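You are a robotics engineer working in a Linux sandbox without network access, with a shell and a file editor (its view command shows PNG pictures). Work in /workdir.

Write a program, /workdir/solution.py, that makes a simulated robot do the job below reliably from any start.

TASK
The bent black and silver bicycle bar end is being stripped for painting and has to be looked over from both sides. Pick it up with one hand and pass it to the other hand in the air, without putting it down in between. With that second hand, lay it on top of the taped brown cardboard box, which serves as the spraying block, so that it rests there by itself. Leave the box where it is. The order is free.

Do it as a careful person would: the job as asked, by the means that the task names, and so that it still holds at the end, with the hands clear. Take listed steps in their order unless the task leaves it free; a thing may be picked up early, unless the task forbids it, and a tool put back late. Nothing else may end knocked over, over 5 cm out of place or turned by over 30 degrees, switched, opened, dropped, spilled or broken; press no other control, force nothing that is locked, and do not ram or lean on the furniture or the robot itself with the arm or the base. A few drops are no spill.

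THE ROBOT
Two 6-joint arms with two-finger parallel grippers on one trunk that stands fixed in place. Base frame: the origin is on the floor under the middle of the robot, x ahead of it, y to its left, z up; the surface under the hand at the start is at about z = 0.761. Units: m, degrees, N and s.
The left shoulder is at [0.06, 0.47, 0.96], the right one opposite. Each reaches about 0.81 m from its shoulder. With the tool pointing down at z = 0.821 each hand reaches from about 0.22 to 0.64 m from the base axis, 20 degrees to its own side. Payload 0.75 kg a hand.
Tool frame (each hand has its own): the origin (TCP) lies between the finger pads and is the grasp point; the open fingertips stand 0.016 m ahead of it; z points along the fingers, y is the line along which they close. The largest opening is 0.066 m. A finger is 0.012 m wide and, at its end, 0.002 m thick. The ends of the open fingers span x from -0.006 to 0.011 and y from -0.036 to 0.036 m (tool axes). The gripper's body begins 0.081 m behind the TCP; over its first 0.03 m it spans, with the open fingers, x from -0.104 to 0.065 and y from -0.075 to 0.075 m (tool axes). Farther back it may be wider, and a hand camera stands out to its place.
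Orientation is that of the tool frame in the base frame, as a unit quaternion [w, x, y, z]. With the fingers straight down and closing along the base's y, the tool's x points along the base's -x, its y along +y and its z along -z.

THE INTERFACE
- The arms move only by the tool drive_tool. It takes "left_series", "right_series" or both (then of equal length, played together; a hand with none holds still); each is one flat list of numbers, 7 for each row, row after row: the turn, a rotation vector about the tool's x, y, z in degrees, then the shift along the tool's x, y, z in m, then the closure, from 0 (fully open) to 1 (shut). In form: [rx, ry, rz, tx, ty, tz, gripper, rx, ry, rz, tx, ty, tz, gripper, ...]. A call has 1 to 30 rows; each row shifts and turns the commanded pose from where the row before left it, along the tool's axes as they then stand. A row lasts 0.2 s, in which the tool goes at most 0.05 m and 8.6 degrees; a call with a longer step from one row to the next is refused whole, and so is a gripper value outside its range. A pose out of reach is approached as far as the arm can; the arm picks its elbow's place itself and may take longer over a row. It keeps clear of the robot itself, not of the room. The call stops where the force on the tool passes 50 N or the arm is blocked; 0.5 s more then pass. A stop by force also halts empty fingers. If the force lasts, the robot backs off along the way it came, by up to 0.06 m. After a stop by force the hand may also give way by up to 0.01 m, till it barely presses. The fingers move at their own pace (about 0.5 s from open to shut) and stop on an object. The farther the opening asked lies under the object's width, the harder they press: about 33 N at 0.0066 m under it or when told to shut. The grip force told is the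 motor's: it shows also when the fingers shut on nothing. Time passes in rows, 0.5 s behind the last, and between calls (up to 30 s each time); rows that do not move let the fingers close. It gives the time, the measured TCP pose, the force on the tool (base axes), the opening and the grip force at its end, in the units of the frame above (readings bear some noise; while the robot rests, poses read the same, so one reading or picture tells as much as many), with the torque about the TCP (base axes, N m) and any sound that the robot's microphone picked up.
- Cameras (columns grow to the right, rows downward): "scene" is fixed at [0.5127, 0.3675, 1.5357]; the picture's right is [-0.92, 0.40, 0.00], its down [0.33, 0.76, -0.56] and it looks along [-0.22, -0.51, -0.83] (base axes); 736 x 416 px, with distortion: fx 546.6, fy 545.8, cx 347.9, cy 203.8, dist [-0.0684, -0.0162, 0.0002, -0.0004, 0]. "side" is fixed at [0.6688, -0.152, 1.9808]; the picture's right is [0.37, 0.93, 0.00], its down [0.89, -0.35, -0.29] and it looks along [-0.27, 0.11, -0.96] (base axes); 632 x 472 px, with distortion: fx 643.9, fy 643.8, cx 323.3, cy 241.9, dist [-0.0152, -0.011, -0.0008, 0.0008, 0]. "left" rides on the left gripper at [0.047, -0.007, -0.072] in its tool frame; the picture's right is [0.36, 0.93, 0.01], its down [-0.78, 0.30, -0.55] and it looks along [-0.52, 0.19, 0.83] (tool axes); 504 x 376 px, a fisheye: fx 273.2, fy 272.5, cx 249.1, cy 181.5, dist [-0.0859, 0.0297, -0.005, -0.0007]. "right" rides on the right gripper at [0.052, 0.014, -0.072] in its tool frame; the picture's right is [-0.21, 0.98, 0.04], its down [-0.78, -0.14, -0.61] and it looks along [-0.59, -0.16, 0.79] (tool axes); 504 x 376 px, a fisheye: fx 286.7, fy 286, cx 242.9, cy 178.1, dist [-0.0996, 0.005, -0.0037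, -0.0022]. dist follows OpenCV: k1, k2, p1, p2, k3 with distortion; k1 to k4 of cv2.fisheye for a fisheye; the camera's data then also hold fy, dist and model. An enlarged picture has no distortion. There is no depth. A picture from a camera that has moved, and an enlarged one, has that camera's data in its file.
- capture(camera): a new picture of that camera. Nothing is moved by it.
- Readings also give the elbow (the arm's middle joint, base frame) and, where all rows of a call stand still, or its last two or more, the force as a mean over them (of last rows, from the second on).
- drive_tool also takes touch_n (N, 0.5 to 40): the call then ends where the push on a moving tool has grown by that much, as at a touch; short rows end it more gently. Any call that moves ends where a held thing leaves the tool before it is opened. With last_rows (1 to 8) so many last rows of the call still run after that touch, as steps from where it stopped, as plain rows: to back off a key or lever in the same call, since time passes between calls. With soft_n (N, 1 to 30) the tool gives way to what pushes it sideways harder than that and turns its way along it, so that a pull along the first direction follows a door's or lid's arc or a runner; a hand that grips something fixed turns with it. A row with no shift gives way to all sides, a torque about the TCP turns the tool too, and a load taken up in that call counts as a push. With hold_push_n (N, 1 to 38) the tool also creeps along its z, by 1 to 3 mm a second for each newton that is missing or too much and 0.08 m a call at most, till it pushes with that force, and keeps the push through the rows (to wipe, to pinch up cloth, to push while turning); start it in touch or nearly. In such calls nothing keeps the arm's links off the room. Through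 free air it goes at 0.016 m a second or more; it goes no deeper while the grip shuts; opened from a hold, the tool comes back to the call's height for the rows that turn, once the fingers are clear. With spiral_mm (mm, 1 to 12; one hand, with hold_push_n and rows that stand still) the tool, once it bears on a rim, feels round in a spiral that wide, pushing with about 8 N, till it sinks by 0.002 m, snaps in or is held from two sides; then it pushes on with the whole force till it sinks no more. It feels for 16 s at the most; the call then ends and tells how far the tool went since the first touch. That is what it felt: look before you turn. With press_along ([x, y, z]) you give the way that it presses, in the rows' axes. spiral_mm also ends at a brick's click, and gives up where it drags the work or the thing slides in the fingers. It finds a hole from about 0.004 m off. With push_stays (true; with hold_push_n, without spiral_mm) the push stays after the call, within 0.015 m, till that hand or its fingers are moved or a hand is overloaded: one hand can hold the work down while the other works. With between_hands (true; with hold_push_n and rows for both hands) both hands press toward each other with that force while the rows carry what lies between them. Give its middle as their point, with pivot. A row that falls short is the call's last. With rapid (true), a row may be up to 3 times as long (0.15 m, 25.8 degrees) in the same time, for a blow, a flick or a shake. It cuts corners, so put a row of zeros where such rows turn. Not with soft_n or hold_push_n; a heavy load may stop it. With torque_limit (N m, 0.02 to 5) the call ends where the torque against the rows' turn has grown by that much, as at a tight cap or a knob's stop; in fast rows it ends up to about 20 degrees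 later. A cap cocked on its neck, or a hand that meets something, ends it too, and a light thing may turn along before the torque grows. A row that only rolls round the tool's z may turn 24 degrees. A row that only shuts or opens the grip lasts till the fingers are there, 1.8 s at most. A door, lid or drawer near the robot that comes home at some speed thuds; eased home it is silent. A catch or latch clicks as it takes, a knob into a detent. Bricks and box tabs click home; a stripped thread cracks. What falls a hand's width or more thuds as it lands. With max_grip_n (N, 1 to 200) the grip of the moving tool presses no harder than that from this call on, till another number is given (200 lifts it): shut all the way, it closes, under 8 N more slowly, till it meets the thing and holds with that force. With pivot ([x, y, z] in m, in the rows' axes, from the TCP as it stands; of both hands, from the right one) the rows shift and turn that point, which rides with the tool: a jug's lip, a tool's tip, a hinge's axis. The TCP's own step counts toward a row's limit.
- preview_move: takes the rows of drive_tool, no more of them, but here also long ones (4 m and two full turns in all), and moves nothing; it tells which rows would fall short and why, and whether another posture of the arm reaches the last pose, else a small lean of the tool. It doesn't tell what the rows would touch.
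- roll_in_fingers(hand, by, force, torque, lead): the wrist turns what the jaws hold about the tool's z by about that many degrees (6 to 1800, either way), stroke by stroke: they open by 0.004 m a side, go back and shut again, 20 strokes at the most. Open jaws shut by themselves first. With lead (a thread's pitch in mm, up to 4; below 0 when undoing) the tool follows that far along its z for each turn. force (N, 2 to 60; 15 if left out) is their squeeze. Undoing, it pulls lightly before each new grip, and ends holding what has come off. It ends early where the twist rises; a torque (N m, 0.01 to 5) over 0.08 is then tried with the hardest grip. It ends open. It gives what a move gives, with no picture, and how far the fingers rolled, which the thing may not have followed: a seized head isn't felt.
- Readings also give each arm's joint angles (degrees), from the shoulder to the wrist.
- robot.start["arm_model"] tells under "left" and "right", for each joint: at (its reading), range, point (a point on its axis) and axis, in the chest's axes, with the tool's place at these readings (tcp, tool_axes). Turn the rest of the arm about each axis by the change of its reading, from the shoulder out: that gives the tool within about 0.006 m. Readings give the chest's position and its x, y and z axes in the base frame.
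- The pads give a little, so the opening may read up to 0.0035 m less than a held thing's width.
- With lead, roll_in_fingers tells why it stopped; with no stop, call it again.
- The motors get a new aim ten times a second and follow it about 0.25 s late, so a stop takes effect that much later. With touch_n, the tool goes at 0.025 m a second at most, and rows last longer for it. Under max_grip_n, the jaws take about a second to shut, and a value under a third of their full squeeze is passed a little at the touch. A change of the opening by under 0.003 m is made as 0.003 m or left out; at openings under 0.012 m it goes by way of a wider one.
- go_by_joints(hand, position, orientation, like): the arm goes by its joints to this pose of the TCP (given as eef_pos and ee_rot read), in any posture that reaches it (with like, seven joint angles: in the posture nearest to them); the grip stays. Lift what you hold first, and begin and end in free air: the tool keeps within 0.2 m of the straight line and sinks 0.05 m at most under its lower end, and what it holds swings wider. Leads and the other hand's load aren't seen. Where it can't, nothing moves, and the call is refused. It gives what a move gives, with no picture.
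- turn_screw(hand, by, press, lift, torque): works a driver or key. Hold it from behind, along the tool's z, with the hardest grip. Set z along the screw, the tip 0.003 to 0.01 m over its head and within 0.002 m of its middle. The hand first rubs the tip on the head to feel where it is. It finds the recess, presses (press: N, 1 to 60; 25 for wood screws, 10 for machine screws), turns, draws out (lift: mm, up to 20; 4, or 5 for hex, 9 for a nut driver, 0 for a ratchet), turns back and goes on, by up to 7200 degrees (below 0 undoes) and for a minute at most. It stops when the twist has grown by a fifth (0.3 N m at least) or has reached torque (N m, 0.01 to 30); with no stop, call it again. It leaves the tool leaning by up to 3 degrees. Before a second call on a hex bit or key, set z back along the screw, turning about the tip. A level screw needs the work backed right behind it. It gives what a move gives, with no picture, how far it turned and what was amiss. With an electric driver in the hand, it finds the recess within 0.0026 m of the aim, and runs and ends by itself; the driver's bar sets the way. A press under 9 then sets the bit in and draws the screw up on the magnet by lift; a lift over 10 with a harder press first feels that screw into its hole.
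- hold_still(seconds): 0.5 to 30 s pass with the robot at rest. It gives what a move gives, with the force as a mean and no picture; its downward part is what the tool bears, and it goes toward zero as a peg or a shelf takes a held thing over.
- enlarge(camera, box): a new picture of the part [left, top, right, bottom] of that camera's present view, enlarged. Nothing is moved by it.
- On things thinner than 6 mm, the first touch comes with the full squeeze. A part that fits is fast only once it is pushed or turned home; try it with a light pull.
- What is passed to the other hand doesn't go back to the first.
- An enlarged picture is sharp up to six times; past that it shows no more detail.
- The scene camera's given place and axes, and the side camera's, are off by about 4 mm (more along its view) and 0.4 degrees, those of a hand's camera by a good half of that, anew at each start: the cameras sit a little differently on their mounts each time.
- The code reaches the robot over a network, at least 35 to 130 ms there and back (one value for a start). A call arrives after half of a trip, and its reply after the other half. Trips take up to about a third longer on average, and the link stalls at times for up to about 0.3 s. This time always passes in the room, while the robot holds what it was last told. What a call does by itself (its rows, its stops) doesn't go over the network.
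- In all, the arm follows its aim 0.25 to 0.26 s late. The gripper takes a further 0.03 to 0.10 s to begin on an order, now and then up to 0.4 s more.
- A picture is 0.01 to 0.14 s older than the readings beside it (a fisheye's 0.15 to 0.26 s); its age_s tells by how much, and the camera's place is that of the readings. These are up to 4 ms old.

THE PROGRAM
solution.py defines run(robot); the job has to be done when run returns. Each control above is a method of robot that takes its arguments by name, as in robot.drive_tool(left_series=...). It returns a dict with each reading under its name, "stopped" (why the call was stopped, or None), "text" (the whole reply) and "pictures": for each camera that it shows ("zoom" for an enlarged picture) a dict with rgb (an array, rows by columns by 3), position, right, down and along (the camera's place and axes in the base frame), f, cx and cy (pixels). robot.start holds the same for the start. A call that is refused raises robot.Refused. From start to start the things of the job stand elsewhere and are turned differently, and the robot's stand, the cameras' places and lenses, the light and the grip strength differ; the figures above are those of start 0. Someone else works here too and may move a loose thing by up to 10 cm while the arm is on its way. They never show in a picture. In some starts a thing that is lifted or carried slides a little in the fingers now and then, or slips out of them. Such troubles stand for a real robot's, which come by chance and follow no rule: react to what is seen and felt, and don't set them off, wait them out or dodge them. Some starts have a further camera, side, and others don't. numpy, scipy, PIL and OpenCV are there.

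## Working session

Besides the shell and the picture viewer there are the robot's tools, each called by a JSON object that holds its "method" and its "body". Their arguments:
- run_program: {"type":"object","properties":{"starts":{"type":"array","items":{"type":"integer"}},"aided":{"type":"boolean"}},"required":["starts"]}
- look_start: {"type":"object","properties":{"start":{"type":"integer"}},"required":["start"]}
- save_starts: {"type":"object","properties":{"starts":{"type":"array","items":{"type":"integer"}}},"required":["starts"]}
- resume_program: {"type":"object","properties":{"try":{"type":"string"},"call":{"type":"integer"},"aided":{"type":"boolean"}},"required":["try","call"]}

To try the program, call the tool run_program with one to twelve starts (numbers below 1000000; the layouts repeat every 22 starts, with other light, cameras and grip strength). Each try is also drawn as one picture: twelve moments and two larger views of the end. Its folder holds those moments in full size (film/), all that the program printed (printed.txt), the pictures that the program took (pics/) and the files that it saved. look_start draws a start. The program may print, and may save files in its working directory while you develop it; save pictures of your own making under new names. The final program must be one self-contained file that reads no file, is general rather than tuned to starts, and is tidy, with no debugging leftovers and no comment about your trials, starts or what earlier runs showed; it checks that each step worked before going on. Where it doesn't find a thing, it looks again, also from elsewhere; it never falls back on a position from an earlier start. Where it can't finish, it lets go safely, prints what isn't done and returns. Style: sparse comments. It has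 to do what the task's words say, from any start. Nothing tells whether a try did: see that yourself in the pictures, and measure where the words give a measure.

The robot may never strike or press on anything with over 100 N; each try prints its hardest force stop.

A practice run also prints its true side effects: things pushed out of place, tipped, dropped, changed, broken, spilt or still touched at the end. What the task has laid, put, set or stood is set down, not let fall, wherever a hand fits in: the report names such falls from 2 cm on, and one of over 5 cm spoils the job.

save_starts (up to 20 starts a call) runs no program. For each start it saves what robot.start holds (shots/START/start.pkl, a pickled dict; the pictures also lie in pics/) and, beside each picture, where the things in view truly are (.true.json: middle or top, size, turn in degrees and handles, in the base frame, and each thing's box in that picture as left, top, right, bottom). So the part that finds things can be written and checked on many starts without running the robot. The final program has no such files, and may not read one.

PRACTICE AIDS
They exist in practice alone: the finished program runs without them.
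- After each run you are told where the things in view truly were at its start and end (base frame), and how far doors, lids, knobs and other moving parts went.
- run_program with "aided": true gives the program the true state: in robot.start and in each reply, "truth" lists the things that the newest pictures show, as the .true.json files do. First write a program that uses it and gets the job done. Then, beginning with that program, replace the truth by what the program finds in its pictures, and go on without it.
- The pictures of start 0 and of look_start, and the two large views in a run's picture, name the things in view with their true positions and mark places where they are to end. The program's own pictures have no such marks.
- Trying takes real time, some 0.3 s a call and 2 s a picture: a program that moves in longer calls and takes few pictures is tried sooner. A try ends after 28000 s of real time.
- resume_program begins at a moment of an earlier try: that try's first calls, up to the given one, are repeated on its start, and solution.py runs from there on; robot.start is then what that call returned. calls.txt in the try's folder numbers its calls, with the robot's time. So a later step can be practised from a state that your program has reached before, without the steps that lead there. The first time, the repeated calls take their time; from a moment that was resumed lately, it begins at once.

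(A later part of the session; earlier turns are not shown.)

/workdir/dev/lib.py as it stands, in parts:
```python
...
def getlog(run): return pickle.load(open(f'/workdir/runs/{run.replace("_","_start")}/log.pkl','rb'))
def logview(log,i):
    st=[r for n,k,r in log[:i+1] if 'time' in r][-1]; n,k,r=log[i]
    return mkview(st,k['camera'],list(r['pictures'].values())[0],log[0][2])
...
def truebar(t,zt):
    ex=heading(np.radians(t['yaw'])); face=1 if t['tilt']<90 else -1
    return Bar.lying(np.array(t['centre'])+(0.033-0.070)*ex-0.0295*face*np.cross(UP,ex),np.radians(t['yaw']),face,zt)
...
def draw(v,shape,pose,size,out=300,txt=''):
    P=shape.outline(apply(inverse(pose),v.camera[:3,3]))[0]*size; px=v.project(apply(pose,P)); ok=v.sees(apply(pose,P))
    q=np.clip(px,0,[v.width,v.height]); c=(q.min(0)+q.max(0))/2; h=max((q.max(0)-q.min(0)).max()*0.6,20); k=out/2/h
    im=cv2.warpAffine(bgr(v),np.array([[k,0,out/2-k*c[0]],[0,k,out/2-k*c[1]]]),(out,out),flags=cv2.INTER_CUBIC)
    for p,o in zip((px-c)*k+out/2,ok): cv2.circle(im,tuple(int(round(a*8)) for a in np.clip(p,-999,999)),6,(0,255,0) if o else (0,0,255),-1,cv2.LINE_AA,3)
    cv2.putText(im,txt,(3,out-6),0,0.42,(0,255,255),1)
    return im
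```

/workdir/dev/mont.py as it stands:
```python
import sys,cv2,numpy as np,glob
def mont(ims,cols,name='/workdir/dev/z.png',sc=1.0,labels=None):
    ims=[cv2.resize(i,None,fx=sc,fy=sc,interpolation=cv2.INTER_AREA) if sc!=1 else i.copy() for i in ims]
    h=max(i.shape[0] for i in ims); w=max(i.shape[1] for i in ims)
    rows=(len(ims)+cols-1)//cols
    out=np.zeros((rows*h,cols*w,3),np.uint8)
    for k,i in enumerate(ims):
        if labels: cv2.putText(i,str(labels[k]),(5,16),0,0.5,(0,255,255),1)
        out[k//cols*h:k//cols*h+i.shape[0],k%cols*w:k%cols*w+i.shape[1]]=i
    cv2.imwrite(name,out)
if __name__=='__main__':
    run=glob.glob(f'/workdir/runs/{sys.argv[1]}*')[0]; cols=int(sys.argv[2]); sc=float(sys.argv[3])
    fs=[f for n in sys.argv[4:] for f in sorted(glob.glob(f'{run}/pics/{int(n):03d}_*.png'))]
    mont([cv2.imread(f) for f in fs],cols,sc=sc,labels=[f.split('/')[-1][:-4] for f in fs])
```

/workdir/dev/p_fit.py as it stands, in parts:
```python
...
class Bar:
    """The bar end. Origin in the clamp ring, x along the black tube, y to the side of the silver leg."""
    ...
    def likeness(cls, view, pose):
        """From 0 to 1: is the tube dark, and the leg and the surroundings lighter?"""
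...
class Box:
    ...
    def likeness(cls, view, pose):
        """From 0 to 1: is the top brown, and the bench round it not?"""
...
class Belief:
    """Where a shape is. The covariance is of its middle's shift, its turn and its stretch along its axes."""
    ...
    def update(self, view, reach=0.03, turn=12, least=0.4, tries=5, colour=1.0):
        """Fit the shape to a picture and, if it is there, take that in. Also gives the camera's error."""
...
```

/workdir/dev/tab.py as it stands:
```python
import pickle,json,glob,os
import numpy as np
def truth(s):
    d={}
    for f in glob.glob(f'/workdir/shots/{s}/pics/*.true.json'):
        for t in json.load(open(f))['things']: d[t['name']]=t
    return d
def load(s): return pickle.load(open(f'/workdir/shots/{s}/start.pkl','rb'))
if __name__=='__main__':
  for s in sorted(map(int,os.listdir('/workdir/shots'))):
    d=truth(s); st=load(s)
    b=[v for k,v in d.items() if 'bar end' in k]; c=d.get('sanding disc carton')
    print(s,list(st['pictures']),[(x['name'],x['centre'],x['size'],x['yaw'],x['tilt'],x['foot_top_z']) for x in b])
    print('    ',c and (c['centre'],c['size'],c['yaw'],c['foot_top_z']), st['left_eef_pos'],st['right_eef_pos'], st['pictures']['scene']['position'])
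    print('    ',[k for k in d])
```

```bash
cd /workdir && cat dev/p_job.py dev/p_log.py dev/lib.py dev/ed.py
```

```text
# ------------------------------------------------------------------ the job

def face_of(pose):
    return 1 if pose[2, 2] > 0 else -1


def differ(a, b, metres, degrees):
    return np.linalg.norm(a[:3, 3] - b[:3, 3]) > metres or np.linalg.norm(rotvec(a[:3, :3] @ b[:3, :3].T)) > np.radians(degrees)


def partner(first, face):
    """The most upright grasp that leaves room for the first hand, whose pose is given in the bar's frame."""
    return min(((g.pitch / 22) ** 2 + (g.roll / 13) ** 2 + shortfall(hands_apart(first, g.pose), 0.028, 0.004), g)
               for g in grasps(face, (15, 20, 25, 30, 35), (-18, -12, -6, 0, 9, 18)))


class Job:
    def __init__(self, robot):
        self.robot, self.state = robot, dict(robot.start)
        self.arms = self.left, self.right = Arm(self, "left"), Arm(self, "right")
        pictures = robot.start["pictures"]
        self.fixed = [name for name in ("scene", "side") if name in pictures]
        self.views = [View(name, pictures[name]) for name in self.fixed] + [arm.view(pictures[arm.name]) for arm in self.arms]
        self.bar = self.box = self.front = None
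        self.passed = self.laid = False

    def call(self, control, **arguments):
        try:
            reply = getattr(self.robot, control)(**arguments)
        except self.robot.Refused as refusal:
            raise Mishap(f"{control} was refused: {refusal}")
        self.state.update(reply)
        return reply

    # ---- looking

    @property
    def bench(self):
        return self.box.middle[2] - Box.size[2] * self.box.size[2]

    def fixed_views(self):
        return [View(name, self.call("capture", camera=name)["pictures"][name]) for name in self.fixed]

    def sight(self, arm, belief, view=None, **options):
        """Find the thing with a hand's camera, which also tells how that hand's readings are off."""
        seen = belief.update(view or arm.view(), colour=0.4, **options)
        if seen:
            arm.error = belief.errors[arm.name]
        return seen

    def lined_up(self, arm, grasp, tolerance):
        return (np.abs(inverse(arm.pose) @ arm.as_read(self.bar.pose @ grasp.pose))[:3, 3] < tolerance).all()

    def check_hold(self, arm):
        """See how the bar end sits in the fingers now; gives the view."""
        view = arm.view()
        if not arm.holds:
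            raise Mishap(f"the bar end slipped out of the {arm.name} hand")
        play = np.kron(np.eye(2), view.tool[:3, :3]) * np.r_[0.01, 0.0025, 0.007, np.radians([7, 10, 4])]
        inside = copy(view)
        inside.error, inside.doubt = np.zeros(6), play @ play.T
        belief = Belief(Bar, view.tool @ arm.held, 0, 0, self.bar.size)
        if belief.update(inside, reach=0.02, turn=3, least=0.5, colour=0.0):
            arm.held = inverse(view.tool) @ nudge(belief.errors[arm.name], view.pivot) @ belief.pose
        return view

    def survey(self):
        """Find the box and the bar end, if need be from other places of the hands."""
        for places in ((), (0.34, -0.34), (0.1, -0.34), (0.55, -0.08), (0.34, -0.55)):
            for arm, y in zip(self.arms, places):
                self.park(arm, y)
            views, self.views = self.views or self.fixed_views() + [arm.view() for arm in self.arms], None
            self.box = search(Box, views, BENCH_Z) or self.box
            if self.box:
                self.bar = self.find_bar(views)
                self.front = self.front or self.find_front(views)
                if self.bar:
                    return
        raise Mishap("the bar end isn't to be seen" if self.box else "the box isn't to be seen")

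    def find_bar(self, views):
        """It may lie on the bench or on the box, or lean against something."""
        top, best = self.box.middle[2], None
        places = [(self.bench, 0.7), (top, 2.0)]
        for surface, lean in (places[::-1] if self.laid else places) + [((self.bench + top) / 2, 15.0)]:
            bar = search(Bar, views, surface, lean)
            if bar and (best is None or bar.score > best.score):
                best = bar
            if best and best.sure:
                break
        return best

    def find_front(self, views):
        """How far ahead the room is free: up to the handles of the green dust extractor."""
        edges = []
        for view in views:
            if view.tool is not None:
                plan = Plan(view, np.array([0.7, -0.2, self.bench]), (0.3, 0.45), 0.005)
                red, green, blue = np.moveaxis(plan.log - view.bench_colour, -1, 0)
                mask = (green - red > 0.18) & (green - blue > 0.1) & plan.free
                mask = cv2.morphologyEx(mask.astype(np.uint8), cv2.MORPH_OPEN, np.ones((5, 5), np.uint8)) > 0
                if mask.sum() > 200:
                    edges.append(np.percentile(plan.points[mask][:, 0], 1))
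        return max(min(edges, default=0.0), self.box.middle[0] + 0.09) - 0.045

    # ---- planning

    @property
    def spot(self):
        """Where the hands meet: over the open bench beside the box."""
        return np.array([np.clip(self.front - 0.16, 0.34, 0.43), np.clip(self.box.middle[1] + 0.2, 0.0, 0.05), self.bench + 0.13])

    def room(self, points):
        """How far the points stay from the bench, the box, the extractor and the robot's own platform."""
        x, _, z = points.T
        size = Box.size * self.box.size
        to_box = outside(apply(inverse(self.box.pose), points), size * [-0.5, -0.5, -1], size * [0.5, 0.5, 0])
        return np.min([z - self.bench - CLUTTER, to_box, self.front - x, np.maximum(x - PLATFORM_X, z - PLATFORM_Z)], axis=1)

    def way(self, arm, goal):
        """The roomiest route to the goal: straight, or with the turn made in the open. Gives its cost too."""
        points = HAND_POINTS if arm.held is None else np.vstack([HAND_POINTS, apply(arm.held, Bar.ends)])
        height = max(arm.aim[2, 3], goal[2, 3], self.box.middle[2] + 0.07)
        spot = [np.clip(self.front - 0.2, 0.3, 0.4), np.clip(goal[1, 3], -0.22, 0.22) + 0.08 * arm.side, height]
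        ways = [(np.inf, None)]
        for stops in ([goal], [arm.within_roll(frame(arm.aim[:3, :3], spot)), arm.within_roll(frame(goal[:3, :3], spot)), goal]):
            route, q = arm.route(stops)
            if route:
                room = np.array([self.room(apply(pose, points)) for pose in route])
                squeeze = shortfall(room.min(0), np.minimum(room[[0, -1]].min(0), 0.025), 0.01)
                ways.append((squeeze + shortfall(arm.leeway(q), 0.2, 0.1) + len(route) / 40, route))
        return min(ways, key=lambda w: w[0])

    def travel(self, arm, goal):
        route = self.way(arm, arm.within_reach(goal))[1]
        if route is None:
            raise Mishap(f"the {arm.name} hand finds no way to {np.round(goal[:3, 3], 3)}")
        arm.follow(route)

    def cheapest(self, options, further_cost):
        best, least = None, np.inf
        for cost, option in sorted(options, key=lambda o: o[0]):
            if cost >= least:
                break
            cost += further_cost(option)
            if cost < least:
                best, least = option, cost
        if best is None:
            raise Mishap("the place is out of reach")
        return best

    def choose_grasp(self, arm):
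        face, options = face_of(self.bar.pose), []
        for grasp in grasps(face, (-10, 0, 5, 10, 15, 20, 30), (-32, -24, -16, -8, 0, 8, 16, 24, 32)):
            goal = self.bar.pose @ grasp.pose
            excess = arm.overreach(shift(z=0.03) @ goal)[0]
            if excess < 0.008:
                cost = (grasp.pitch / 15) ** 2 + (grasp.roll / 6) ** 2 + shortfall(-excess, 0.005, 0.005)
                options.append((cost + shortfall(self.room(apply(goal, HAND_POINTS)), 0.02, 0.005), grasp))

        def further_cost(grasp):
            above = arm.within_reach(shift(z=0.12) @ self.bar.pose @ grasp.pose)
            if arm.route([above, arm.within_roll(self.bar.pose @ grasp.pose)])[0] is None:
                return np.inf
            return 0.0 if self.passed else partner(grasp.pose, face)[0]

        return self.cheapest(options, further_cost)

    def choose_rest(self):
        """The bar end's pose on the box, in the box's frame: well borne, and with room for the hand."""
        arm, options = self.right, []
        for yaw in np.radians(np.arange(0, 360, 10)):
            rest = Bar.lying(np.zeros(3), yaw, face_of(arm.pose @ arm.held), 0.0)
            feet = apply(rest, Bar.feet)[:, :2]
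            margin = ((Box.size * self.box.size)[:2] - np.ptp(feet, axis=0)).min() / 2
            rest = shift(*-(feet.min(0) + feet.max(0)) / 2) @ rest
            goal = self.box.pose @ rest @ inverse(arm.held)
            excess = arm.overreach(shift(z=0.03) @ goal)[0]
            if margin > -0.005 and excess < 0.008:
                cost = shortfall(margin, 0.018, 0.008) + shortfall(self.room(apply(goal, HAND_POINTS)), 0.03, 0.01)
                cost += shortfall(self.front - apply(self.box.pose @ rest, Bar.ends)[:, 0], -0.01, 0.02)
                options.append((cost + shortfall(-excess, 0.01, 0.01), rest))
        return self.cheapest(options, lambda rest: self.way(
            arm, arm.within_reach(shift(z=0.06) @ self.box.pose @ rest @ inverse(arm.held)))[0])

    # ---- steps

    def park(self, arm, y):
        self.travel(arm, frame(axes(-heading(0), -UP), [0.3, y, BENCH_Z + 0.25]))

    def withdraw(self, arm):
        """Take an empty hand up from the work, and aside."""
        arm.let_go()
        rise = np.clip(self.bench + 0.24 - arm.pose[2, 3], 0.0, 0.12)
        arm.move(arm.within_reach(shift(z=rise) @ arm.aim @ shift(z=-0.02)), stride=0.012)
        if arm.side * arm.pose[1, 3] < 0.3:
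            self.travel(arm, frame(arm.aim[:3, :3], [0.33, 0.3 * arm.side, self.bench + 0.24]))

    def pick(self, arm):
        other = self.left if arm is self.right else self.right
        if other.side * (other.pose[1, 3] - self.bar.middle[1]) < 0.33 or other.side * other.pose[1, 3] < 0.28:
            self.park(other, other.side * max(0.34, other.side * self.bar.middle[1] + 0.33))
        grasp, planned = self.choose_grasp(arm), self.bar.pose
        goal = planned @ grasp.pose
        arm.closure = 0.3 if grasp.roll else 0.15
        self.travel(arm, shift(*(0.12 * UP + 0.03 * goal[:3, 0])) @ goal)
        self.bar.loosen()
        if not self.sight(arm, self.bar, reach=0.05) or differ(planned, self.bar.pose, 0.035, 15):
            raise Mishap("the bar end isn't where it was")
        arm.settle(arm.within_roll(arm.as_read(shift(z=0.05) @ self.bar.pose @ grasp.pose)), 0.008)
        if not self.sight(arm, self.bar, reach=0.02, turn=6):
            raise Mishap("the bar end isn't under the hand")
        goal = arm.within_roll(arm.as_read(self.bar.pose @ grasp.pose))
        arm.touch_down(goal, 0.008)
        if not self.sight(arm, self.bar, reach=0.02, turn=6) or not self.lined_up(arm, grasp, (0.012, 0.016, 0.014)):
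            raise Mishap("the bar end isn't between the fingers")
        arm.take(grasp)
        arm.move(arm.within_reach(shift(z=max(self.bench + 0.14 - goal[2, 3], 0.07)) @ goal), stride=0.012)
        self.check_hold(arm)

    def hand_over(self):
        left, right = self.arms
        face = face_of(left.pose @ left.held)
        grasp = partner(inverse(left.held), face)[1]
        level = axes(heading(0), face * UP)
        inward = level @ grasp.pose[:3, 0]
        R = rot((np.radians(115) - np.arctan2(inward[1], inward[0])) * UP) @ level
        offered = frame(R, self.spot - R @ Bar.middle)
        offered[1, 3] -= 1.4 * max(right.overreach(offered @ grasp.pose)[0] + 0.06, 0)
        self.travel(left, left.as_read(offered @ inverse(left.held)))
        self.check_hold(left)
        grasp = partner(inverse(left.held), face)[1]
        self.bar = Belief(Bar, left.true_pose @ left.held, 0.008, 6, self.bar.size)

        def goal():
            return right.as_read(self.bar.pose @ grasp.pose)

        self.travel(right, shift(z=0.07) @ goal() @ shift(z=-0.03))
        for back in (0.04, 0.001, 0.001, 0.001, None):
            if not self.sight(right, self.bar):
                raise Mishap("the right hand doesn't see the bar end")
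            if self.lined_up(right, grasp, (0.006, 0.005, 0.005)):
                break
            if back is None:
                raise Mishap("the right hand can't line up with the bar end")
            right.settle(goal() @ shift(z=-back))
        if not left.holds:
            raise Mishap("the bar end slipped out of the left hand")
        right.take(grasp)
        left.let_go()
        self.passed = right.holds
        self.withdraw(left)

    def lay(self):
        arm = self.right
        self.check_hold(arm)
        self.box.loosen()
        views = self.fixed_views()
        if not [view for view in views if self.box.update(view, least=0.6)]:
            self.box = search(Box, views, BENCH_Z) or self.box
        rest, planned = self.choose_rest(), self.box.pose

        def goal():
            return arm.within_roll(arm.as_read(self.box.pose @ rest @ inverse(arm.held)))

        self.travel(arm, shift(z=0.07) @ goal())
        self.box.loosen()
        if not self.sight(arm, self.box, self.check_hold(arm), reach=0.05) or differ(planned, self.box.pose, 0.035, 15):
            raise Mishap("the box isn't where it was")
        arm.settle(shift(z=0.03) @ goal(), 0.006)
        if not self.sight(arm, self.box, self.check_hold(arm), reach=0.02, turn=6):
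            raise Mishap("the box isn't under the hand")
        touch = arm.touch_down(goal(), 0.02)
        if touch is None:
            raise Mishap("the bar end didn't meet the box")
        arm.lift_off(touch)
        if not arm.holds:
            raise Mishap("the bar end slipped out of the right hand")
        arm.let_go(0.42)
        self.laid = True
        self.withdraw(arm)

    def rests_on_box(self):
        feet = apply(inverse(self.box.pose) @ self.bar.pose, Bar.feet)
        return (np.abs(feet - Bar.tube * UP) < Box.size * self.box.size * [0.5, 0.5, 0] + 0.02).all()

    def recover(self):
        """Take empty hands out of the way, and lift one that holds the bar end."""
        for arm in sorted(self.arms[::-1], key=lambda a: a.holds):
            with suppress(Mishap):
                if arm.holds:
                    arm.move(arm.within_reach(shift(z=max(self.bench + 0.15 - arm.pose[2, 3], 0)) @ arm.aim), stride=0.012)
                elif self.box:
                    self.withdraw(arm)

    def give_up(self):
        for arm in self.arms:
            if arm.holds:
                with suppress(Mishap):
                    bar = arm.pose @ arm.held
                    place = Bar.lying(self.spot + [0, 0.02, 0], np.arctan2(bar[1, 0], bar[0, 0]), face_of(bar), self.bench)
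                    self.travel(arm, shift(z=0.12) @ place @ inverse(arm.held))
                    arm.touch_down(arm.within_reach(place @ inverse(arm.held)), 0.02)
                    self.withdraw(arm)
        print("Not done: " + ("" if self.passed else "the bar end wasn't passed to the other hand, and ")
              + "the bar end isn't seen resting on the box.")

    def do(self):
        for _ in range(12):
            try:
                if not (self.left.holds or self.right.holds):
                    self.survey()
                    if self.laid and self.rests_on_box():
                        return True
                    self.laid = False
                    self.pick(self.right if self.passed else self.left)
                if self.left.holds:
                    self.hand_over()
                self.lay()
            except Mishap as mishap:
                print(f"Trying again: {mishap}")
                self.recover()
        return False


def run(robot):
    job = Job(robot)
    if job.do():
        print("Done: the bar end went from the left hand to the right and rests on the box.")
    else:
        job.give_up()


import pickle as _pk, traceback as _tb
np.set_printoptions(precision=4, suppress=True, linewidth=200)
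_run = run
_ims = []
_T = {}
class _Log:
    def __init__(s, robot): s.r = robot; s.start = robot.start; s.Refused = robot.Refused; s.log = [('start', {}, robot.start)]
    def __getattr__(s, n):
        def f(**k):
            r = getattr(s.r, n)(**k); s.log.append((n, k, r))
            if r.get('pictures'): _T.update({t['name']: t for t in r.get('truth') or []})
            if r.get('stopped') or r.get('heard'): print('   #', len(s.log) - 1, (r.get('stopped') or '')[:110], r.get('heard') or '')
            return r
        return f
def _draw(v,shape,pose,size,txt,out=300):
    P=shape.outline(apply(inverse(pose),v.camera[:3,3]))[0]*size; px=v.project(apply(pose,P)); ok=v.sees(apply(pose,P))
    q=np.clip(px,0,[v.width,v.height]); c=(q.min(0)+q.max(0))/2; h=max((q.max(0)-q.min(0)).max()*0.6,20); k=out/2/h
    im=cv2.warpAffine((255*(v.rgb[...,::-1]/255)**.7).astype('u1'),np.array([[k,0,out/2-k*c[0]],[0,k,out/2-k*c[1]]]),(out,out),flags=cv2.INTER_CUBIC)
    for p,o in zip((px-c)*k+out/2,ok): cv2.circle(im,tuple(int(round(a*8)) for a in np.clip(p,-999,999)),7,(0,255,0) if o else (0,0,255),-1,cv2.LINE_AA,3)
    cv2.putText(im,txt,(3,out-6),0,0.45,(0,255,255),1); _ims.append(im)
_quiet=[0]
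def _wrap(owner,name,after=None,before=None):
    old=owner[name] if isinstance(owner,dict) else getattr(owner,name)
    def new(*a,**k):
        if before: before(*a,**k)
        r=old(*a,**k)
        if after: after(r,*a,**k)
        return r
    owner.__setitem__(name,new) if isinstance(owner,dict) else setattr(owner,name,new)
def _n(): return len(_L.log)-1
def _six(e): return ' '.join('%.0f'%v for v in e[:3]*1000)+' | '+' '.join('%.1f'%v for v in np.degrees(e[3:6]))
def _pose(b): return '%s yaw %.0f tilt %.0f'%(np.round(apply(b.pose,[.07,.0295,0]) if b.shape is Bar else b.middle,3),np.degrees(np.arctan2(b.pose[1,0],b.pose[0,0])),np.degrees(np.arccos(min(b.pose[2,2],1))))
def _truth(shape):
    t=_T.get('left bar end' if shape is Bar else 'sanding disc carton'); return f"T {t['centre']} {t['yaw']} {t['tilt']}" if t else ''
_best=[None]
def _ref(f,b,view,*a):
    if _best[0] is None or f.score>_best[0][0].score: _best[0]=(f,b.moved(f.x))
def _upd(ok,b,view,*a,**k):
    if _quiet[0]: return
    if _best[0] is None: print(_n(),' fit',b.shape.__name__,view.name,'unseen'); return
    f,(P,sz)=_best[0]; lk=b.shape.likeness(view,P)
    print(_n(),' fit',b.shape.__name__,view.name,'ok' if ok else 'FAIL','%.2f lk %.1f sh %.2f'%(f.score,lk,f.share),'err',_six(b.errors[view.name]) if ok else '',' ',_pose(b),_truth(b.shape))
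    if view.tool is not None or view.picture.get('dist') is None: _draw(view,b.shape,P,sz,f'{_n()} {view.name} {f.score:.2f} {lk:.1f} {ok}')
def _srch(b,shape,views,surface,*a):
    _quiet[0]=0; print(_n(),'search',shape.__name__,'%.3f'%surface,a,b and (_pose(b),{k:round(float(v),2) for k,v in b.scores.items()}),_truth(shape))
_wrap(Belief,'refine',_ref); _wrap(Belief,'update',_upd,lambda *a,**k:_best.__setitem__(0,None))
_wrap(globals(),'search',_srch,lambda *a:_quiet.__setitem__(0,1))
def _st(a): return f"{a.name} {np.round(a.pose[:3,3],3)} F {a.job.state[a.name+'_contact_force']} gap {a.gap} t {a.job.state['time']}"
_wrap(Arm,'touch_down',lambda r,a,g,*b:print(_n(),'touch',r is not None,'off',np.round(1000*(a.pose-g)[:3,3]),_st(a)))
_wrap(Arm,'take',lambda r,a,g:print(_n(),'took',g[:3],_st(a)))
_wrap(Arm,'settle',lambda r,a,g,*b:print(_n(),'  settle',a.name,np.round(1000*(a.pose-g)[:3,3]),np.round(np.degrees(rotvec(a.pose[:3,:3]@g[:3,:3].T)))))
for _m in ('pick','hand_over','lay'): _wrap(Job,_m,None,lambda j,*a,_m=_m:print(_n(),'==',_m,'front %.3f bench %.3f t %.0f'%(j.front,j.bench,j.state['time'])))
def run(robot):
    global _L
    _L = _Log(robot); _T.update({t['name']: t for t in robot.start.get('truth') or []})
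    import io, contextlib
    _o = io.StringIO()
    try:
        with contextlib.redirect_stdout(_o): _run(_L)
    except Exception: print(_tb.format_exc())
    _pk.dump(_L.log, open('log.pkl', 'wb'))
    open("out.txt", "w").write(_o.getvalue()); print("".join(l[:(5 if l[0]=='D' else 90)].rstrip()+'\n' for l in _o.getvalue().splitlines(True) if l[0].isupper()))
    if _ims:
        _ims.extend([_ims[0]*0]*(-len(_ims)%5)); cv2.imwrite('fits.png',np.vstack([np.hstack(_ims[i:i+5]) for i in range(0,len(_ims),5)]))
import sys,pickle,glob,time; sys.path.insert(0,'/workdir/dev')
from tab import truth,load
from mont import mont
import os
for _p in ('geom','view','fit','arm','plan','job'):
    if os.path.exists(f'/workdir/dev/p_{_p}.py'): exec(compile(open(f'/workdir/dev/p_{_p}.py').read(),f'/workdir/dev/p_{_p}.py','exec'))
np.set_printoptions(precision=4,suppress=True,linewidth=200)
def toolpose(st,h):
    w,x,y,z=st[h+'_ee_rot']; return frame(Rotation.from_quat([x,y,z,w]).as_matrix(),st[h+'_eef_pos'])
def mkview(st,name,pic,s0=None):
    s0=s0 or st
    return View(name,pic,inverse(toolpose(s0,name))@camera_pose(s0['pictures'][name]),st[name+'_finger_gap']) if name in('left','right') else View(name,pic)
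def startviews(s):
    st=load(s); return {c:mkview(st,c,p) for c,p in st['pictures'].items()}
def getlog(run): return pickle.load(open(f'/workdir/runs/{run.replace("_","_start")}/log.pkl','rb'))
def logview(log,i):
    st=[r for n,k,r in log[:i+1] if 'time' in r][-1]; n,k,r=log[i]
    return mkview(st,k['camera'],list(r['pictures'].values())[0],log[0][2])
def bgr(v,g=0.7): return (255*(v.rgb[...,::-1]/255)**g).astype('u1').copy()
def truebar(t,zt):
    ex=heading(np.radians(t['yaw'])); face=1 if t['tilt']<90 else -1
    return Bar.lying(np.array(t['centre'])+(0.033-0.070)*ex-0.0295*face*np.cross(UP,ex),np.radians(t['yaw']),face,zt)
def truebox(t): return frame(rot(np.radians(t['yaw'])*UP),[*t['centre'][:2],t['foot_top_z'][1]]),np.array(t['size'])/Box.size
def draw(v,shape,pose,size,out=300,txt=''):
    P=shape.outline(apply(inverse(pose),v.camera[:3,3]))[0]*size; px=v.project(apply(pose,P)); ok=v.sees(apply(pose,P))
    q=np.clip(px,0,[v.width,v.height]); c=(q.min(0)+q.max(0))/2; h=max((q.max(0)-q.min(0)).max()*0.6,20); k=out/2/h
    im=cv2.warpAffine(bgr(v),np.array([[k,0,out/2-k*c[0]],[0,k,out/2-k*c[1]]]),(out,out),flags=cv2.INTER_CUBIC)
    for p,o in zip((px-c)*k+out/2,ok): cv2.circle(im,tuple(int(round(a*8)) for a in np.clip(p,-999,999)),6,(0,255,0) if o else (0,0,255),-1,cv2.LINE_AA,3)
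    cv2.putText(im,txt,(3,out-6),0,0.42,(0,255,255),1)
    return im
def sub(f,pairs):
    f='/workdir/dev/'+f; s=open(f).read()
    for a,b in pairs:
        if isinstance(a,tuple):
            i=s.index(a[0]); j=s.index(a[1],i) if a[1] else len(s); s=s[:i]+b+s[j:]
        else:
            assert a in s,a; s=s.replace(a,b)
    open(f,'w').write(s)
```

```bash
cd /workdir && ls runs && ls runs/010_start1 && cat runs/010_start1/out.txt | head -70 && cat dev/tab.py dev/t_glob.py dev/show.py dev/calls.py
```

```text
003_start0
004_start0
005_start0
006_start0
007_start0
007_start1
007_start3
007_start5
008_start0
008_start1
008_start11
008_start16
008_start19
008_start2
008_start7
008_start8
009_start0
009_start7
010_start1
010_start11
010_start19
010_start2
010_start3
010_start8
calls.txt
film
film.png
fits.png
log.pkl
out.txt
pics
printed.txt
solution.py
0 search Box 0.761 () ('[ 0.534 -0.153  0.837] yaw -29 tilt 1', {'scene': 0.75, 'side': 0.67, 'right': 0.78}) T [0.536, -0.153, 0.799] -29.0 0
0 search Bar 0.765 (0.7,) ('[0.443 0.144 0.779] yaw 115 tilt 4', {'scene': 0.69, 'left': 0.65, 'right': 0.43}) T [0.448, 0.142, 0.778] 114.0 4
0 == pick front 0.625 bench 0.765 t 0
4  fit Bar left ok 0.66 lk 1.0 sh 0.84 err 0 -0 -2 | 1.2 -2.9 -0.2   [0.448 0.133 0.777] yaw 111 tilt 4 T [0.448, 0.142, 0.778] 114.0 4
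5   settle left [-0.  3. -1.] [0. 0. 0.]
7  fit Bar left ok 0.76 lk 1.0 sh 0.63 err -0 -1 -4 | -0.2 -2.8 -0.4   [0.448 0.133 0.775] yaw 111 tilt 4 T [0.448, 0.142, 0.778] 114.0 4
8   settle left [ 3. -2.  5.] [-0. -1.  0.]
18 touch True off [ 3. -3.  7.] left [0.49  0.107 0.779] F [-12.4, 9.8, 4.4] gap 0.0559 t 32.3
20  fit Bar left ok 0.70 lk 1.0 sh 0.58 err -1 -1 -3 | -0.9 -2.8 -0.8   [0.448 0.133 0.776] yaw 110 tilt 4 T [0.448, 0.142, 0.778] 114.0 4
21 took ('ring', 5, 0) left [0.49  0.108 0.779] F [7.0, -5.3, 4.0] gap 0.02 t 35.6
24  fit Bar left ok 0.91 lk 1.0 sh 0.32 err -3 2 -4 | 2.1 -0.1 0.6   [0.445 0.135 0.881] yaw 110 tilt 3 T [0.444, 0.147, 0.883] 113.0 4
24 == hand_over front 0.625 bench 0.765 t 40
27  fit Bar left ok 0.91 lk 1.0 sh 0.31 err -0 -1 0 | 0.8 -0.7 -0.4   [0.438 0.033 0.874] yaw -128 tilt 1 T [0.439, 0.042, 0.876] -126.0 4
30  fit Bar right ok 0.70 lk 1.0 sh 0.89 err -0 0 1 | 0.6 1.9 1.3   [0.439 0.035 0.878] yaw -125 tilt 6 T [0.439, 0.042, 0.877] -126.0 4
31   settle right [-2.  3.  2.] [ 0. -0. -0.]
33  fit Bar right ok 0.90 lk 1.0 sh 0.57 err -1 0 -0 | 1.8 0.6 1.2   [0.439 0.036 0.878] yaw -125 tilt 5 T [0.439, 0.042, 0.877] -126.0 4
35   settle right [ 0.  1. -0.] [ 0. -0.  0.]
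37  fit Bar right ok 0.92 lk 1.0 sh 0.52 err -2 1 -0 | 1.8 -0.0 1.1   [0.438 0.036 0.879] yaw -126 tilt 5 T [0.439, 0.042, 0.877] -126.0 4
38 took ('leg', 30, -12) right [ 0.404 -0.024  0.881] F [0.1, -1.6, 4.8] gap 0.0211 t 61.1
41 == lay front 0.625 bench 0.765 t 68
43  fit Bar right ok 0.90 lk 1.0 sh 0.45 err -3 1 -1 | 0.7 -0.3 -0.9   [0.435 0.036 0.878] yaw -124 tilt 6 T [0.437, 0.04, 0.875] -126.0 4
45  fit Box scene ok 0.77 lk 1.0 sh 1.00 err 0 0 1 | 0.2 -0.0 -0.0   [ 0.535 -0.148  0.838] yaw -29 tilt 1 T [0.536, -0.153, 0.799] -29.0 0
45  fit Box side FAIL 0.54 lk 1.0 sh 1.00 err    [ 0.535 -0.148  0.838] yaw -29 tilt 1 T [0.536, -0.153, 0.799] -29.0 0
49  fit Bar right ok 0.83 lk 1.0 sh 0.45 err -0 0 0 | -0.1 0.6 0.0   [ 0.521 -0.154  0.92 ] yaw 112 tilt 1 T [0.521, -0.157, 0.915] 111.0 3
49  fit Box right ok 0.57 lk 0.9 sh 0.53 err -2 1 1 | 0.1 -0.1 1.0   [ 0.541 -0.156  0.839] yaw -30 tilt 1 T [0.536, -0.153, 0.799] -29.0 0
50   settle right [-1.  2.  4.] [0. 0. 0.]
52  fit Bar right ok 0.78 lk 1.0 sh 0.45 err -0 0 -0 | -0.2 -0.8 0.0   [ 0.527 -0.161  0.887] yaw 111 tilt 3 T [0.526, -0.164, 0.883] 110.0 4
52  fit Box right ok 0.69 lk 0.8 sh 0.44 err -1 0 1 | 0.3 0.2 1.1   [ 0.542 -0.156  0.839] yaw -30 tilt 1 T [0.536, -0.153, 0.799] -29.0 0
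53   settle right [1. 1. 3.] [ 0. -1.  0.]
64 touch True off [2. 1. 1.] right [ 0.499 -0.104  0.854] F [5.8, 5.2, 2.1] gap 0.0211 t 97.2
76 search Box 0.761 () ('[ 0.537 -0.152  0.836] yaw -29 tilt 1', {'scene': 0.71, 'side': 0.57, 'right': 0.62}) T [0.536, -0.153, 0.799] -29.0 0
76 search Bar 0.836 (2.0,) None T [0.532, -0.165, 0.85] 110.0 4
76 search Bar 0.766 (0.7,) ('[ 0.277 -0.247  0.788] yaw -128 tilt 177', {'side': 0.36, 'right': 0.32}) T [0.532, -0.165, 0.85] 110.0 4
76 search Bar 0.801 (15.0,) ('[0.249 0.289 0.841] yaw -90 tilt 21', {'left': 0.54}) T [0.532, -0.165, 0.85] 110.0 4
76 == pick front 0.625 bench 0.766 t 110
79  fit Bar right ok 0.40 lk 1.0 sh 0.45 err -1 1 1 | -2.0 3.6 1.2   [ 0.236 -0.216  0.787] yaw -124 tilt 177 T [0.532, -0.165, 0.85] 110.0 4
Trying again: the bar end isn't where it was
88 search Box 0.761 () ('[ 0.55  -0.144  0.834] yaw -29 tilt 0', {'scene': 0.71, 'side': 0.53, 'right': 0.57}) T [0.536, -0.153, 0.799] -29.0 0
88 search Bar 0.765 (0.7,) ('[0.619 0.44  0.778] yaw 13 tilt 176', {'scene': 0.45, 'right': 0.29}) T [0.532, -0.165, 0.85] 110.0 4
88 search Bar 0.834 (2.0,) ('[0.579 0.399 0.843] yaw 12 tilt 4', {'scene': 0.4, 'right': 0.32}) T [0.532, -0.165, 0.85] 110.0 4
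88 search Bar 0.800 (15.0,) ('[0.189 0.294 0.848] yaw -89 tilt 160', {'left': 0.55}) T [0.532, -0.165, 0.85] 110.0 4
88 == pick front 0.625 bench 0.765 t 153
Trying again: the place is out of reach
97 search Box 0.761 () ('[ 0.553 -0.139  0.83 ] yaw -29 tilt 0', {'scene': 0.71, 'side': 0.52, 'right': 0.56}) T [0.536, -0.153, 0.799] -29.0 0
97 search Bar 0.761 (0.7,) ('[0.615 0.454 0.771] yaw 12 tilt 176', {'scene': 0.47, 'right': 0.35}) T [0.532, -0.165, 0.85] 110.0 4
97 search Bar 0.830 (2.0,) None T [0.532, -0.165, 0.85] 110.0 4
97 search Bar 0.796 (15.0,) None T [0.532, -0.165, 0.85] 110.0 4
97 == pick front 0.625 bench 0.761 t 192
Trying again: the place is out of reach
106 search Box 0.761 () ('[ 0.552 -0.14   0.83 ] yaw -29 tilt 0', {'scene': 0.7, 'side': 0.5, 'right': 0.54}) T [0.536, -0.153, 0.799] -29.0 0
106 search Bar 0.762 (0.7,) ('[0.616 0.451 0.773] yaw 12 tilt 176', {'scene': 0.46, 'right': 0.2}) T [0.532, -0.165, 0.85] 110.0 4
106 search Bar 0.830 (2.0,) None T [0.532, -0.165, 0.85] 110.0 4
106 search Bar 0.796 (15.0,) None T [0.532, -0.165, 0.85] 110.0 4
106 == pick front 0.625 bench 0.762 t 228
Trying again: the place is out of reach
115 search Box 0.761 () ('[ 0.555 -0.136  0.828] yaw -30 tilt 0', {'scene': 0.71, 'side': 0.49, 'right': 0.51}) T [0.536, -0.153, 0.799] -29.0 0
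115 search Bar 0.760 (0.7,) ('[0.615 0.457 0.77 ] yaw 12 tilt 176', {'scene': 0.47, 'right': 0.2}) T [0.532, -0.165, 0.85] 110.0 4
115 search Bar 0.828 (2.0,) None T [0.532, -0.165, 0.85] 110.0 4
115 search Bar 0.794 (15.0,) None T [0.532, -0.165, 0.85] 110.0 4
115 == pick front 0.625 bench 0.760 t 263
Trying again: the place is out of reach
124 search Box 0.761 () ('[ 0.536 -0.149  0.831] yaw -29 tilt 0', {'scene': 0.71, 'side': 0.51, 'right': 0.48}) T [0.536, -0.153, 0.799] -29.0 0
124 search Bar 0.761 (0.7,) ('[0.557 0.487 0.776] yaw -173 tilt 176', {'scene': 0.51}) T [0.532, -0.165, 0.85] 110.0 4
124 search Bar 0.831 (2.0,) None T [0.532, -0.165, 0.85] 110.0 4
124 search Bar 0.796 (15.0,) ('[ 0.387 -0.463  0.831] yaw -175 tilt 15', {'right': 0.48, 'scene': 0.25}) T [0.532, -0.165, 0.85] 110.0 4
124 == pick front 0.625 bench 0.761 t 299
127  fit Bar right ok 0.50 lk 1.0 sh 0.63 err -2 1 2 | -0.3 4.2 1.2   [ 0.371 -0.48   0.837] yaw -174 tilt 14 T [0.532, -0.165, 0.85] 110.0 4
128   settle right [ 0.  2. -1.] [-0. -0. -0.]
130  fit Bar right ok 0.52 lk 1.0 sh 0.60 err -2 1 2 | -0.9 3.0 1.5   [ 0.371 -0.479  0.836] yaw -173 tilt 15 T [0.532, -0.165, 0.85] 110.0 4
131   settle right [ 1. -1.  1.] [ 0.  0. -0.]
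import pickle,json,glob,os
import numpy as np
def truth(s):
    d={}
    for f in glob.glob(f'/workdir/shots/{s}/pics/*.true.json'):
        for t in json.load(open(f))['things']: d[t['name']]=t
    return d
def load(s): return pickle.load(open(f'/workdir/shots/{s}/start.pkl','rb'))
if __name__=='__main__':
  for s in sorted(map(int,os.listdir('/workdir/shots'))):
    d=truth(s); st=load(s)
    b=[v for k,v in d.items() if 'bar end' in k]; c=d.get('sanding disc carton')
    print(s,list(st['pictures']),[(x['name'],x['centre'],x['size'],x['yaw'],x['tilt'],x['foot_top_z']) for x in b])
    print('    ',c and (c['centre'],c['size'],c['yaw'],c['foot_top_z']), st['left_eef_pos'],st['right_eef_pos'], st['pictures']['scene']['position'])
    print('    ',[k for k in d])
from lib import *
from multiprocessing import Pool
cv2.setNumThreads(1)
def one(s):
    T=truth(s); zt=T['sanding disc carton']['foot_top_z'][0]; out=f'{s:2d}'
    V=startviews(s); V=[V[c] for c in sys.argv[1].split(',')]
    for shape in (Bar,Box):
        G,S=(truebar(T['left bar end'],zt),np.ones(3)) if shape is Bar else truebox(T['sanding disc carton'])
        t=time.time(); b=search(shape,V,BENCH_Z)
        if b is None: out+=' NONE'; continue
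        d=1000*(b.middle-apply(G,shape.middle)); a=np.degrees(np.linalg.norm(rotvec(b.pose[:3,:3]@G[:3,:3].T)))
        if shape is Box: a=min(a,180-a)
        out+=' | %3.0f %3.0f %3.0f mm %3.0f° '%(*d,a)+('%2.0f %2.0f %2.0f '%tuple(1000*(b.size-S)*Box.size) if shape is Box else '')+' '.join('%2.0f'%(100*b.scores.get(v.name,0)) for v in V)+f' {time.time()-t:.0f}s'
    return out
with Pool(2) as p:
    for o in p.imap(one,range(int(sys.argv[2]),int(sys.argv[3]))): print(o)
import sys,pickle,glob; sys.path.insert(0,'/workdir/dev')
from mont import *
cols=int(sys.argv[1]); sc=float(sys.argv[2]); ims=[]; lab=[]
for a in sys.argv[3:]:
    if '_' in a: run=a; log=pickle.load(open(f'/workdir/runs/{a.replace("_","_start")}/log.pkl','rb')); continue
    for c,p in log[int(a)][2]['pictures'].items(): ims.append(p['rgb'][...,::-1].copy()); lab.append(f'{run} {a} {c}')
mont(ims,cols,sc=sc,labels=lab)
import pickle,sys,glob,numpy as np
from scipy.spatial.transform import Rotation as Rot
np.set_printoptions(precision=1,suppress=True,linewidth=200)
log=pickle.load(open(glob.glob(f'/workdir/runs/{sys.argv[1]}*')[0]+'/log.pkl','rb'))
lo,hi=(int(sys.argv[2]),int(sys.argv[3])) if len(sys.argv)>2 else (0,999)
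prev=log[0][2]
for i,(n,k,r) in enumerate(log):
    if n=='drive_tool':
        for h in ('left','right'):
          if h+'_series' in k and lo<=i<=hi:
            rows=np.array(k[h+'_series']).reshape(-1,7); q=prev[h+'_ee_rot']; R=Rot.from_quat(q[1:]+q[:1]); d=np.zeros(3)
            for w in rows: d+=R.apply(w[3:6]); R=R*Rot.from_rotvec(w[:3],degrees=True)
            print(i,h[0],len(rows),'dt',round(r['time']-prev['time'],1),'cmd',1000*d,'got',1000*(np.array(r[h+'_eef_pos'])-prev[h+'_eef_pos']),r[h+'_eef_pos'],'F',r[h+'_contact_force'],r[h+'_finger_gap'],r[h+'_finger_force'],(r['stopped'] or '')[:70],r.get('heard',''))
    if 'time' in r: prev=r
```

View /workdir/start0/pics/000_scene.png

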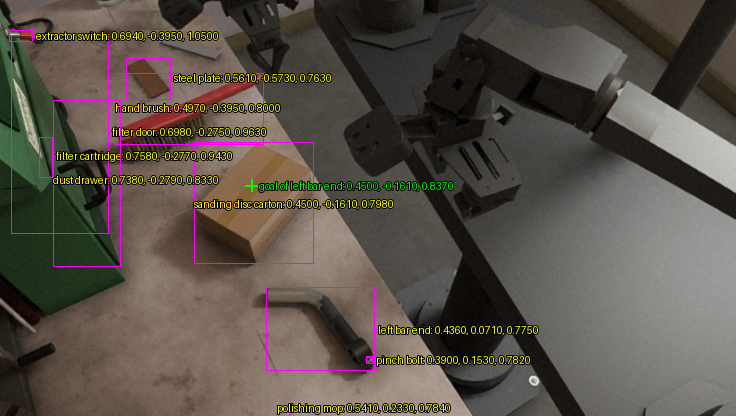

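View /workdir/start0/pics/000_side.png

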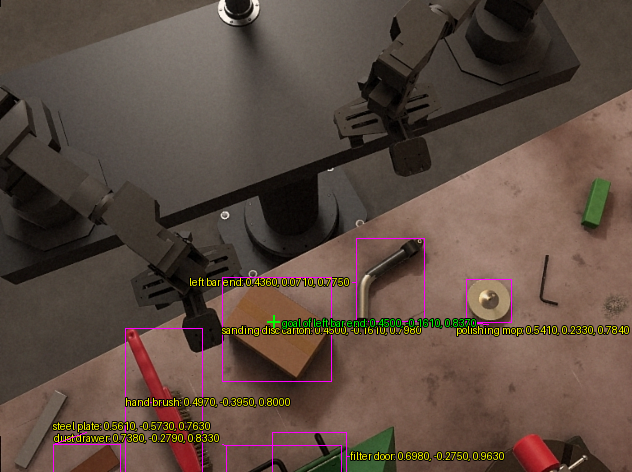

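```bash
cd /workdir/dev && cat > t_onbox.py <<'E'
from lib import *
ims=[]
for run in ('009_0','009_7','010_1','010_2','010_3','010_8','010_11','010_19'):
    log=getlog(run); out=open(f'/workdir/runs/{run.replace("_","_start")}/out.txt').read().splitlines()
    i0=[int(l.split()[0]) for l in out if '== lay' in l][0]
    i1=[int(l.split()[0]) for l in out if 'search Box' in l and int(l.split()[0])>i0+15][0]
    T={}
    for n,k,r in log[:i1+1]:
        if r.get('pictures'): T.update({t['name']:t for t in r['truth']})
    for i in range(i1-6,i1+1):
        if log[i][0]=='capture' and log[i][1]['camera']!='left':
            v=logview(log,i); G=truebar(T['left bar end'],T['sanding disc carton']['foot_top_z'][1])
            b=Belief(Bar,G,(.01,.01,.003),(2,2,5)); ok=b.update(v,0.03,12,least=0,colour=0)
            ims.append(draw(v,Bar,*b.last[4],out=240,txt=f'{run} {v.name} {b.last[1]:.2f} lk {Bar.likeness(v,b.last[4][0]):.2f}') if ok else np.zeros((240,240,3),'u1'))
mont(ims,6)
E
python t_onbox.py; grep -c . ../runs/010_start11/out.txt; head -30 ../runs/010_start11/out.txt | cut -c1-170
```

```text
103
0 search Box 0.761 () ('[ 0.511 -0.281  0.84 ] yaw -3 tilt 0', {'scene': 0.88, 'side': 0.7, 'right': 0.7}) T [0.513, -0.284, 0.802] -2.0 0
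0 search Bar 0.769 (0.7,) ('[ 0.414 -0.075  0.78 ] yaw 153 tilt 4', {'scene': 0.67, 'side': 0.72, 'left': 0.71, 'right': 0.64}) T [0.413, -0.075, 0.78] 153.0 4
0 == pick front 0.565 bench 0.769 t 0
4  fit Bar left ok 0.67 lk 1.0 sh 0.93 err -0 0 -4 | 0.5 -0.0 -0.0   [ 0.41  -0.067  0.778] yaw 151 tilt 4 T [0.413, -0.075, 0.78] 153.0 4
6   settle left [-0. -1. -0.] [-0. -0. -0.]
8  fit Bar left ok 0.72 lk 1.0 sh 0.56 err -1 -1 -3 | 0.6 -1.4 0.2   [ 0.408 -0.069  0.778] yaw 151 tilt 4 T [0.413, -0.075, 0.78] 153.0 4
9   settle left [-0.  2. -2.] [ 1.  1. -0.]
19 touch True off [-0. -1.  3.] left [ 0.344 -0.045  0.774] F [0.2, -0.4, 4.5] gap 0.0557 t 35.6
21  fit Bar left ok 0.73 lk 1.0 sh 0.48 err -0 -1 -2 | 2.4 -2.3 -0.1   [ 0.409 -0.069  0.778] yaw 151 tilt 4 T [0.413, -0.075, 0.78] 153.0 4
Trying again: the left hand didn't get hold of the bar end
32 search Box 0.761 () ('[ 0.517 -0.284  0.836] yaw -2 tilt 0', {'scene': 0.88, 'side': 0.86}) T [0.513, -0.284, 0.802] -2.0 0
32 search Bar 0.766 (0.7,) ('[ 0.414 -0.08   0.777] yaw 153 tilt 4', {'scene': 0.66, 'side': 0.75, 'left': 0.53, 'right': 0.46}) T [0.413, -0.075, 0.78] 153.0 4
32 == pick front 0.565 bench 0.766 t 55
36  fit Bar left ok 0.67 lk 1.0 sh 0.89 err -0 -1 -3 | 2.0 -1.9 -0.1   [ 0.405 -0.069  0.775] yaw 151 tilt 4 T [0.413, -0.075, 0.78] 153.0 4
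37   settle left [ 0. -0.  0.] [0. 1. 0.]
39  fit Bar left ok 0.71 lk 1.0 sh 0.55 err 1 -1 -2 | 2.2 -1.1 -0.1   [ 0.407 -0.07   0.776] yaw 152 tilt 4 T [0.413, -0.075, 0.78] 153.0 4
40   settle left [-1. -2.  2.] [-0. -1. -0.]
51 touch True off [ 0. -3.  3.] left [ 0.345 -0.049  0.775] F [-4.1, 6.7, 4.3] gap 0.0563 t 86.1
53  fit Bar left ok 0.77 lk 1.0 sh 0.48 err 1 -1 0 | 3.8 -2.2 -0.5   [ 0.407 -0.069  0.777] yaw 152 tilt 3 T [0.413, -0.075, 0.78] 153.0 4
Trying again: the left hand didn't get hold of the bar end
64 search Box 0.761 () ('[ 0.517 -0.283  0.836] yaw -2 tilt 0', {'scene': 0.88, 'side': 0.86}) T [0.513, -0.284, 0.802] -2.0 0
64 search Bar 0.766 (0.7,) ('[ 0.413 -0.079  0.778] yaw 153 tilt 4', {'scene': 0.66, 'side': 0.74, 'left': 0.54, 'right': 0.45}) T [0.413, -0.075, 0.78] 153.0 4
64 == pick front 0.565 bench 0.766 t 105
67  fit Bar left ok 0.67 lk 1.0 sh 0.86 err 1 -0 -1 | 2.4 -1.3 -0.5   [ 0.406 -0.07   0.776] yaw 152 tilt 4 T [0.413, -0.075, 0.78] 153.0 4
68   settle left [1. 2. 0.] [ 0.  0. -0.]
70  fit Bar left ok 0.71 lk 1.0 sh 0.56 err 1 -1 -1 | 2.1 -1.2 -0.4   [ 0.407 -0.07   0.776] yaw 152 tilt 4 T [0.413, -0.075, 0.78] 153.0 4
71   settle left [ 0. -2.  3.] [-0. -0. -0.]
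82 touch True off [ 1. -3.  2.] left [ 0.345 -0.049  0.775] F [9.4, -18.7, 5.2] gap 0.056 t 136.2
84  fit Bar left ok 0.76 lk 1.0 sh 0.48 err 2 -0 0 | 3.8 -2.3 -0.8   [ 0.407 -0.069  0.777] yaw 152 tilt 4 T [0.413, -0.075, 0.78] 153.0 4
Trying again: the left hand didn't get hold of the bar end
```

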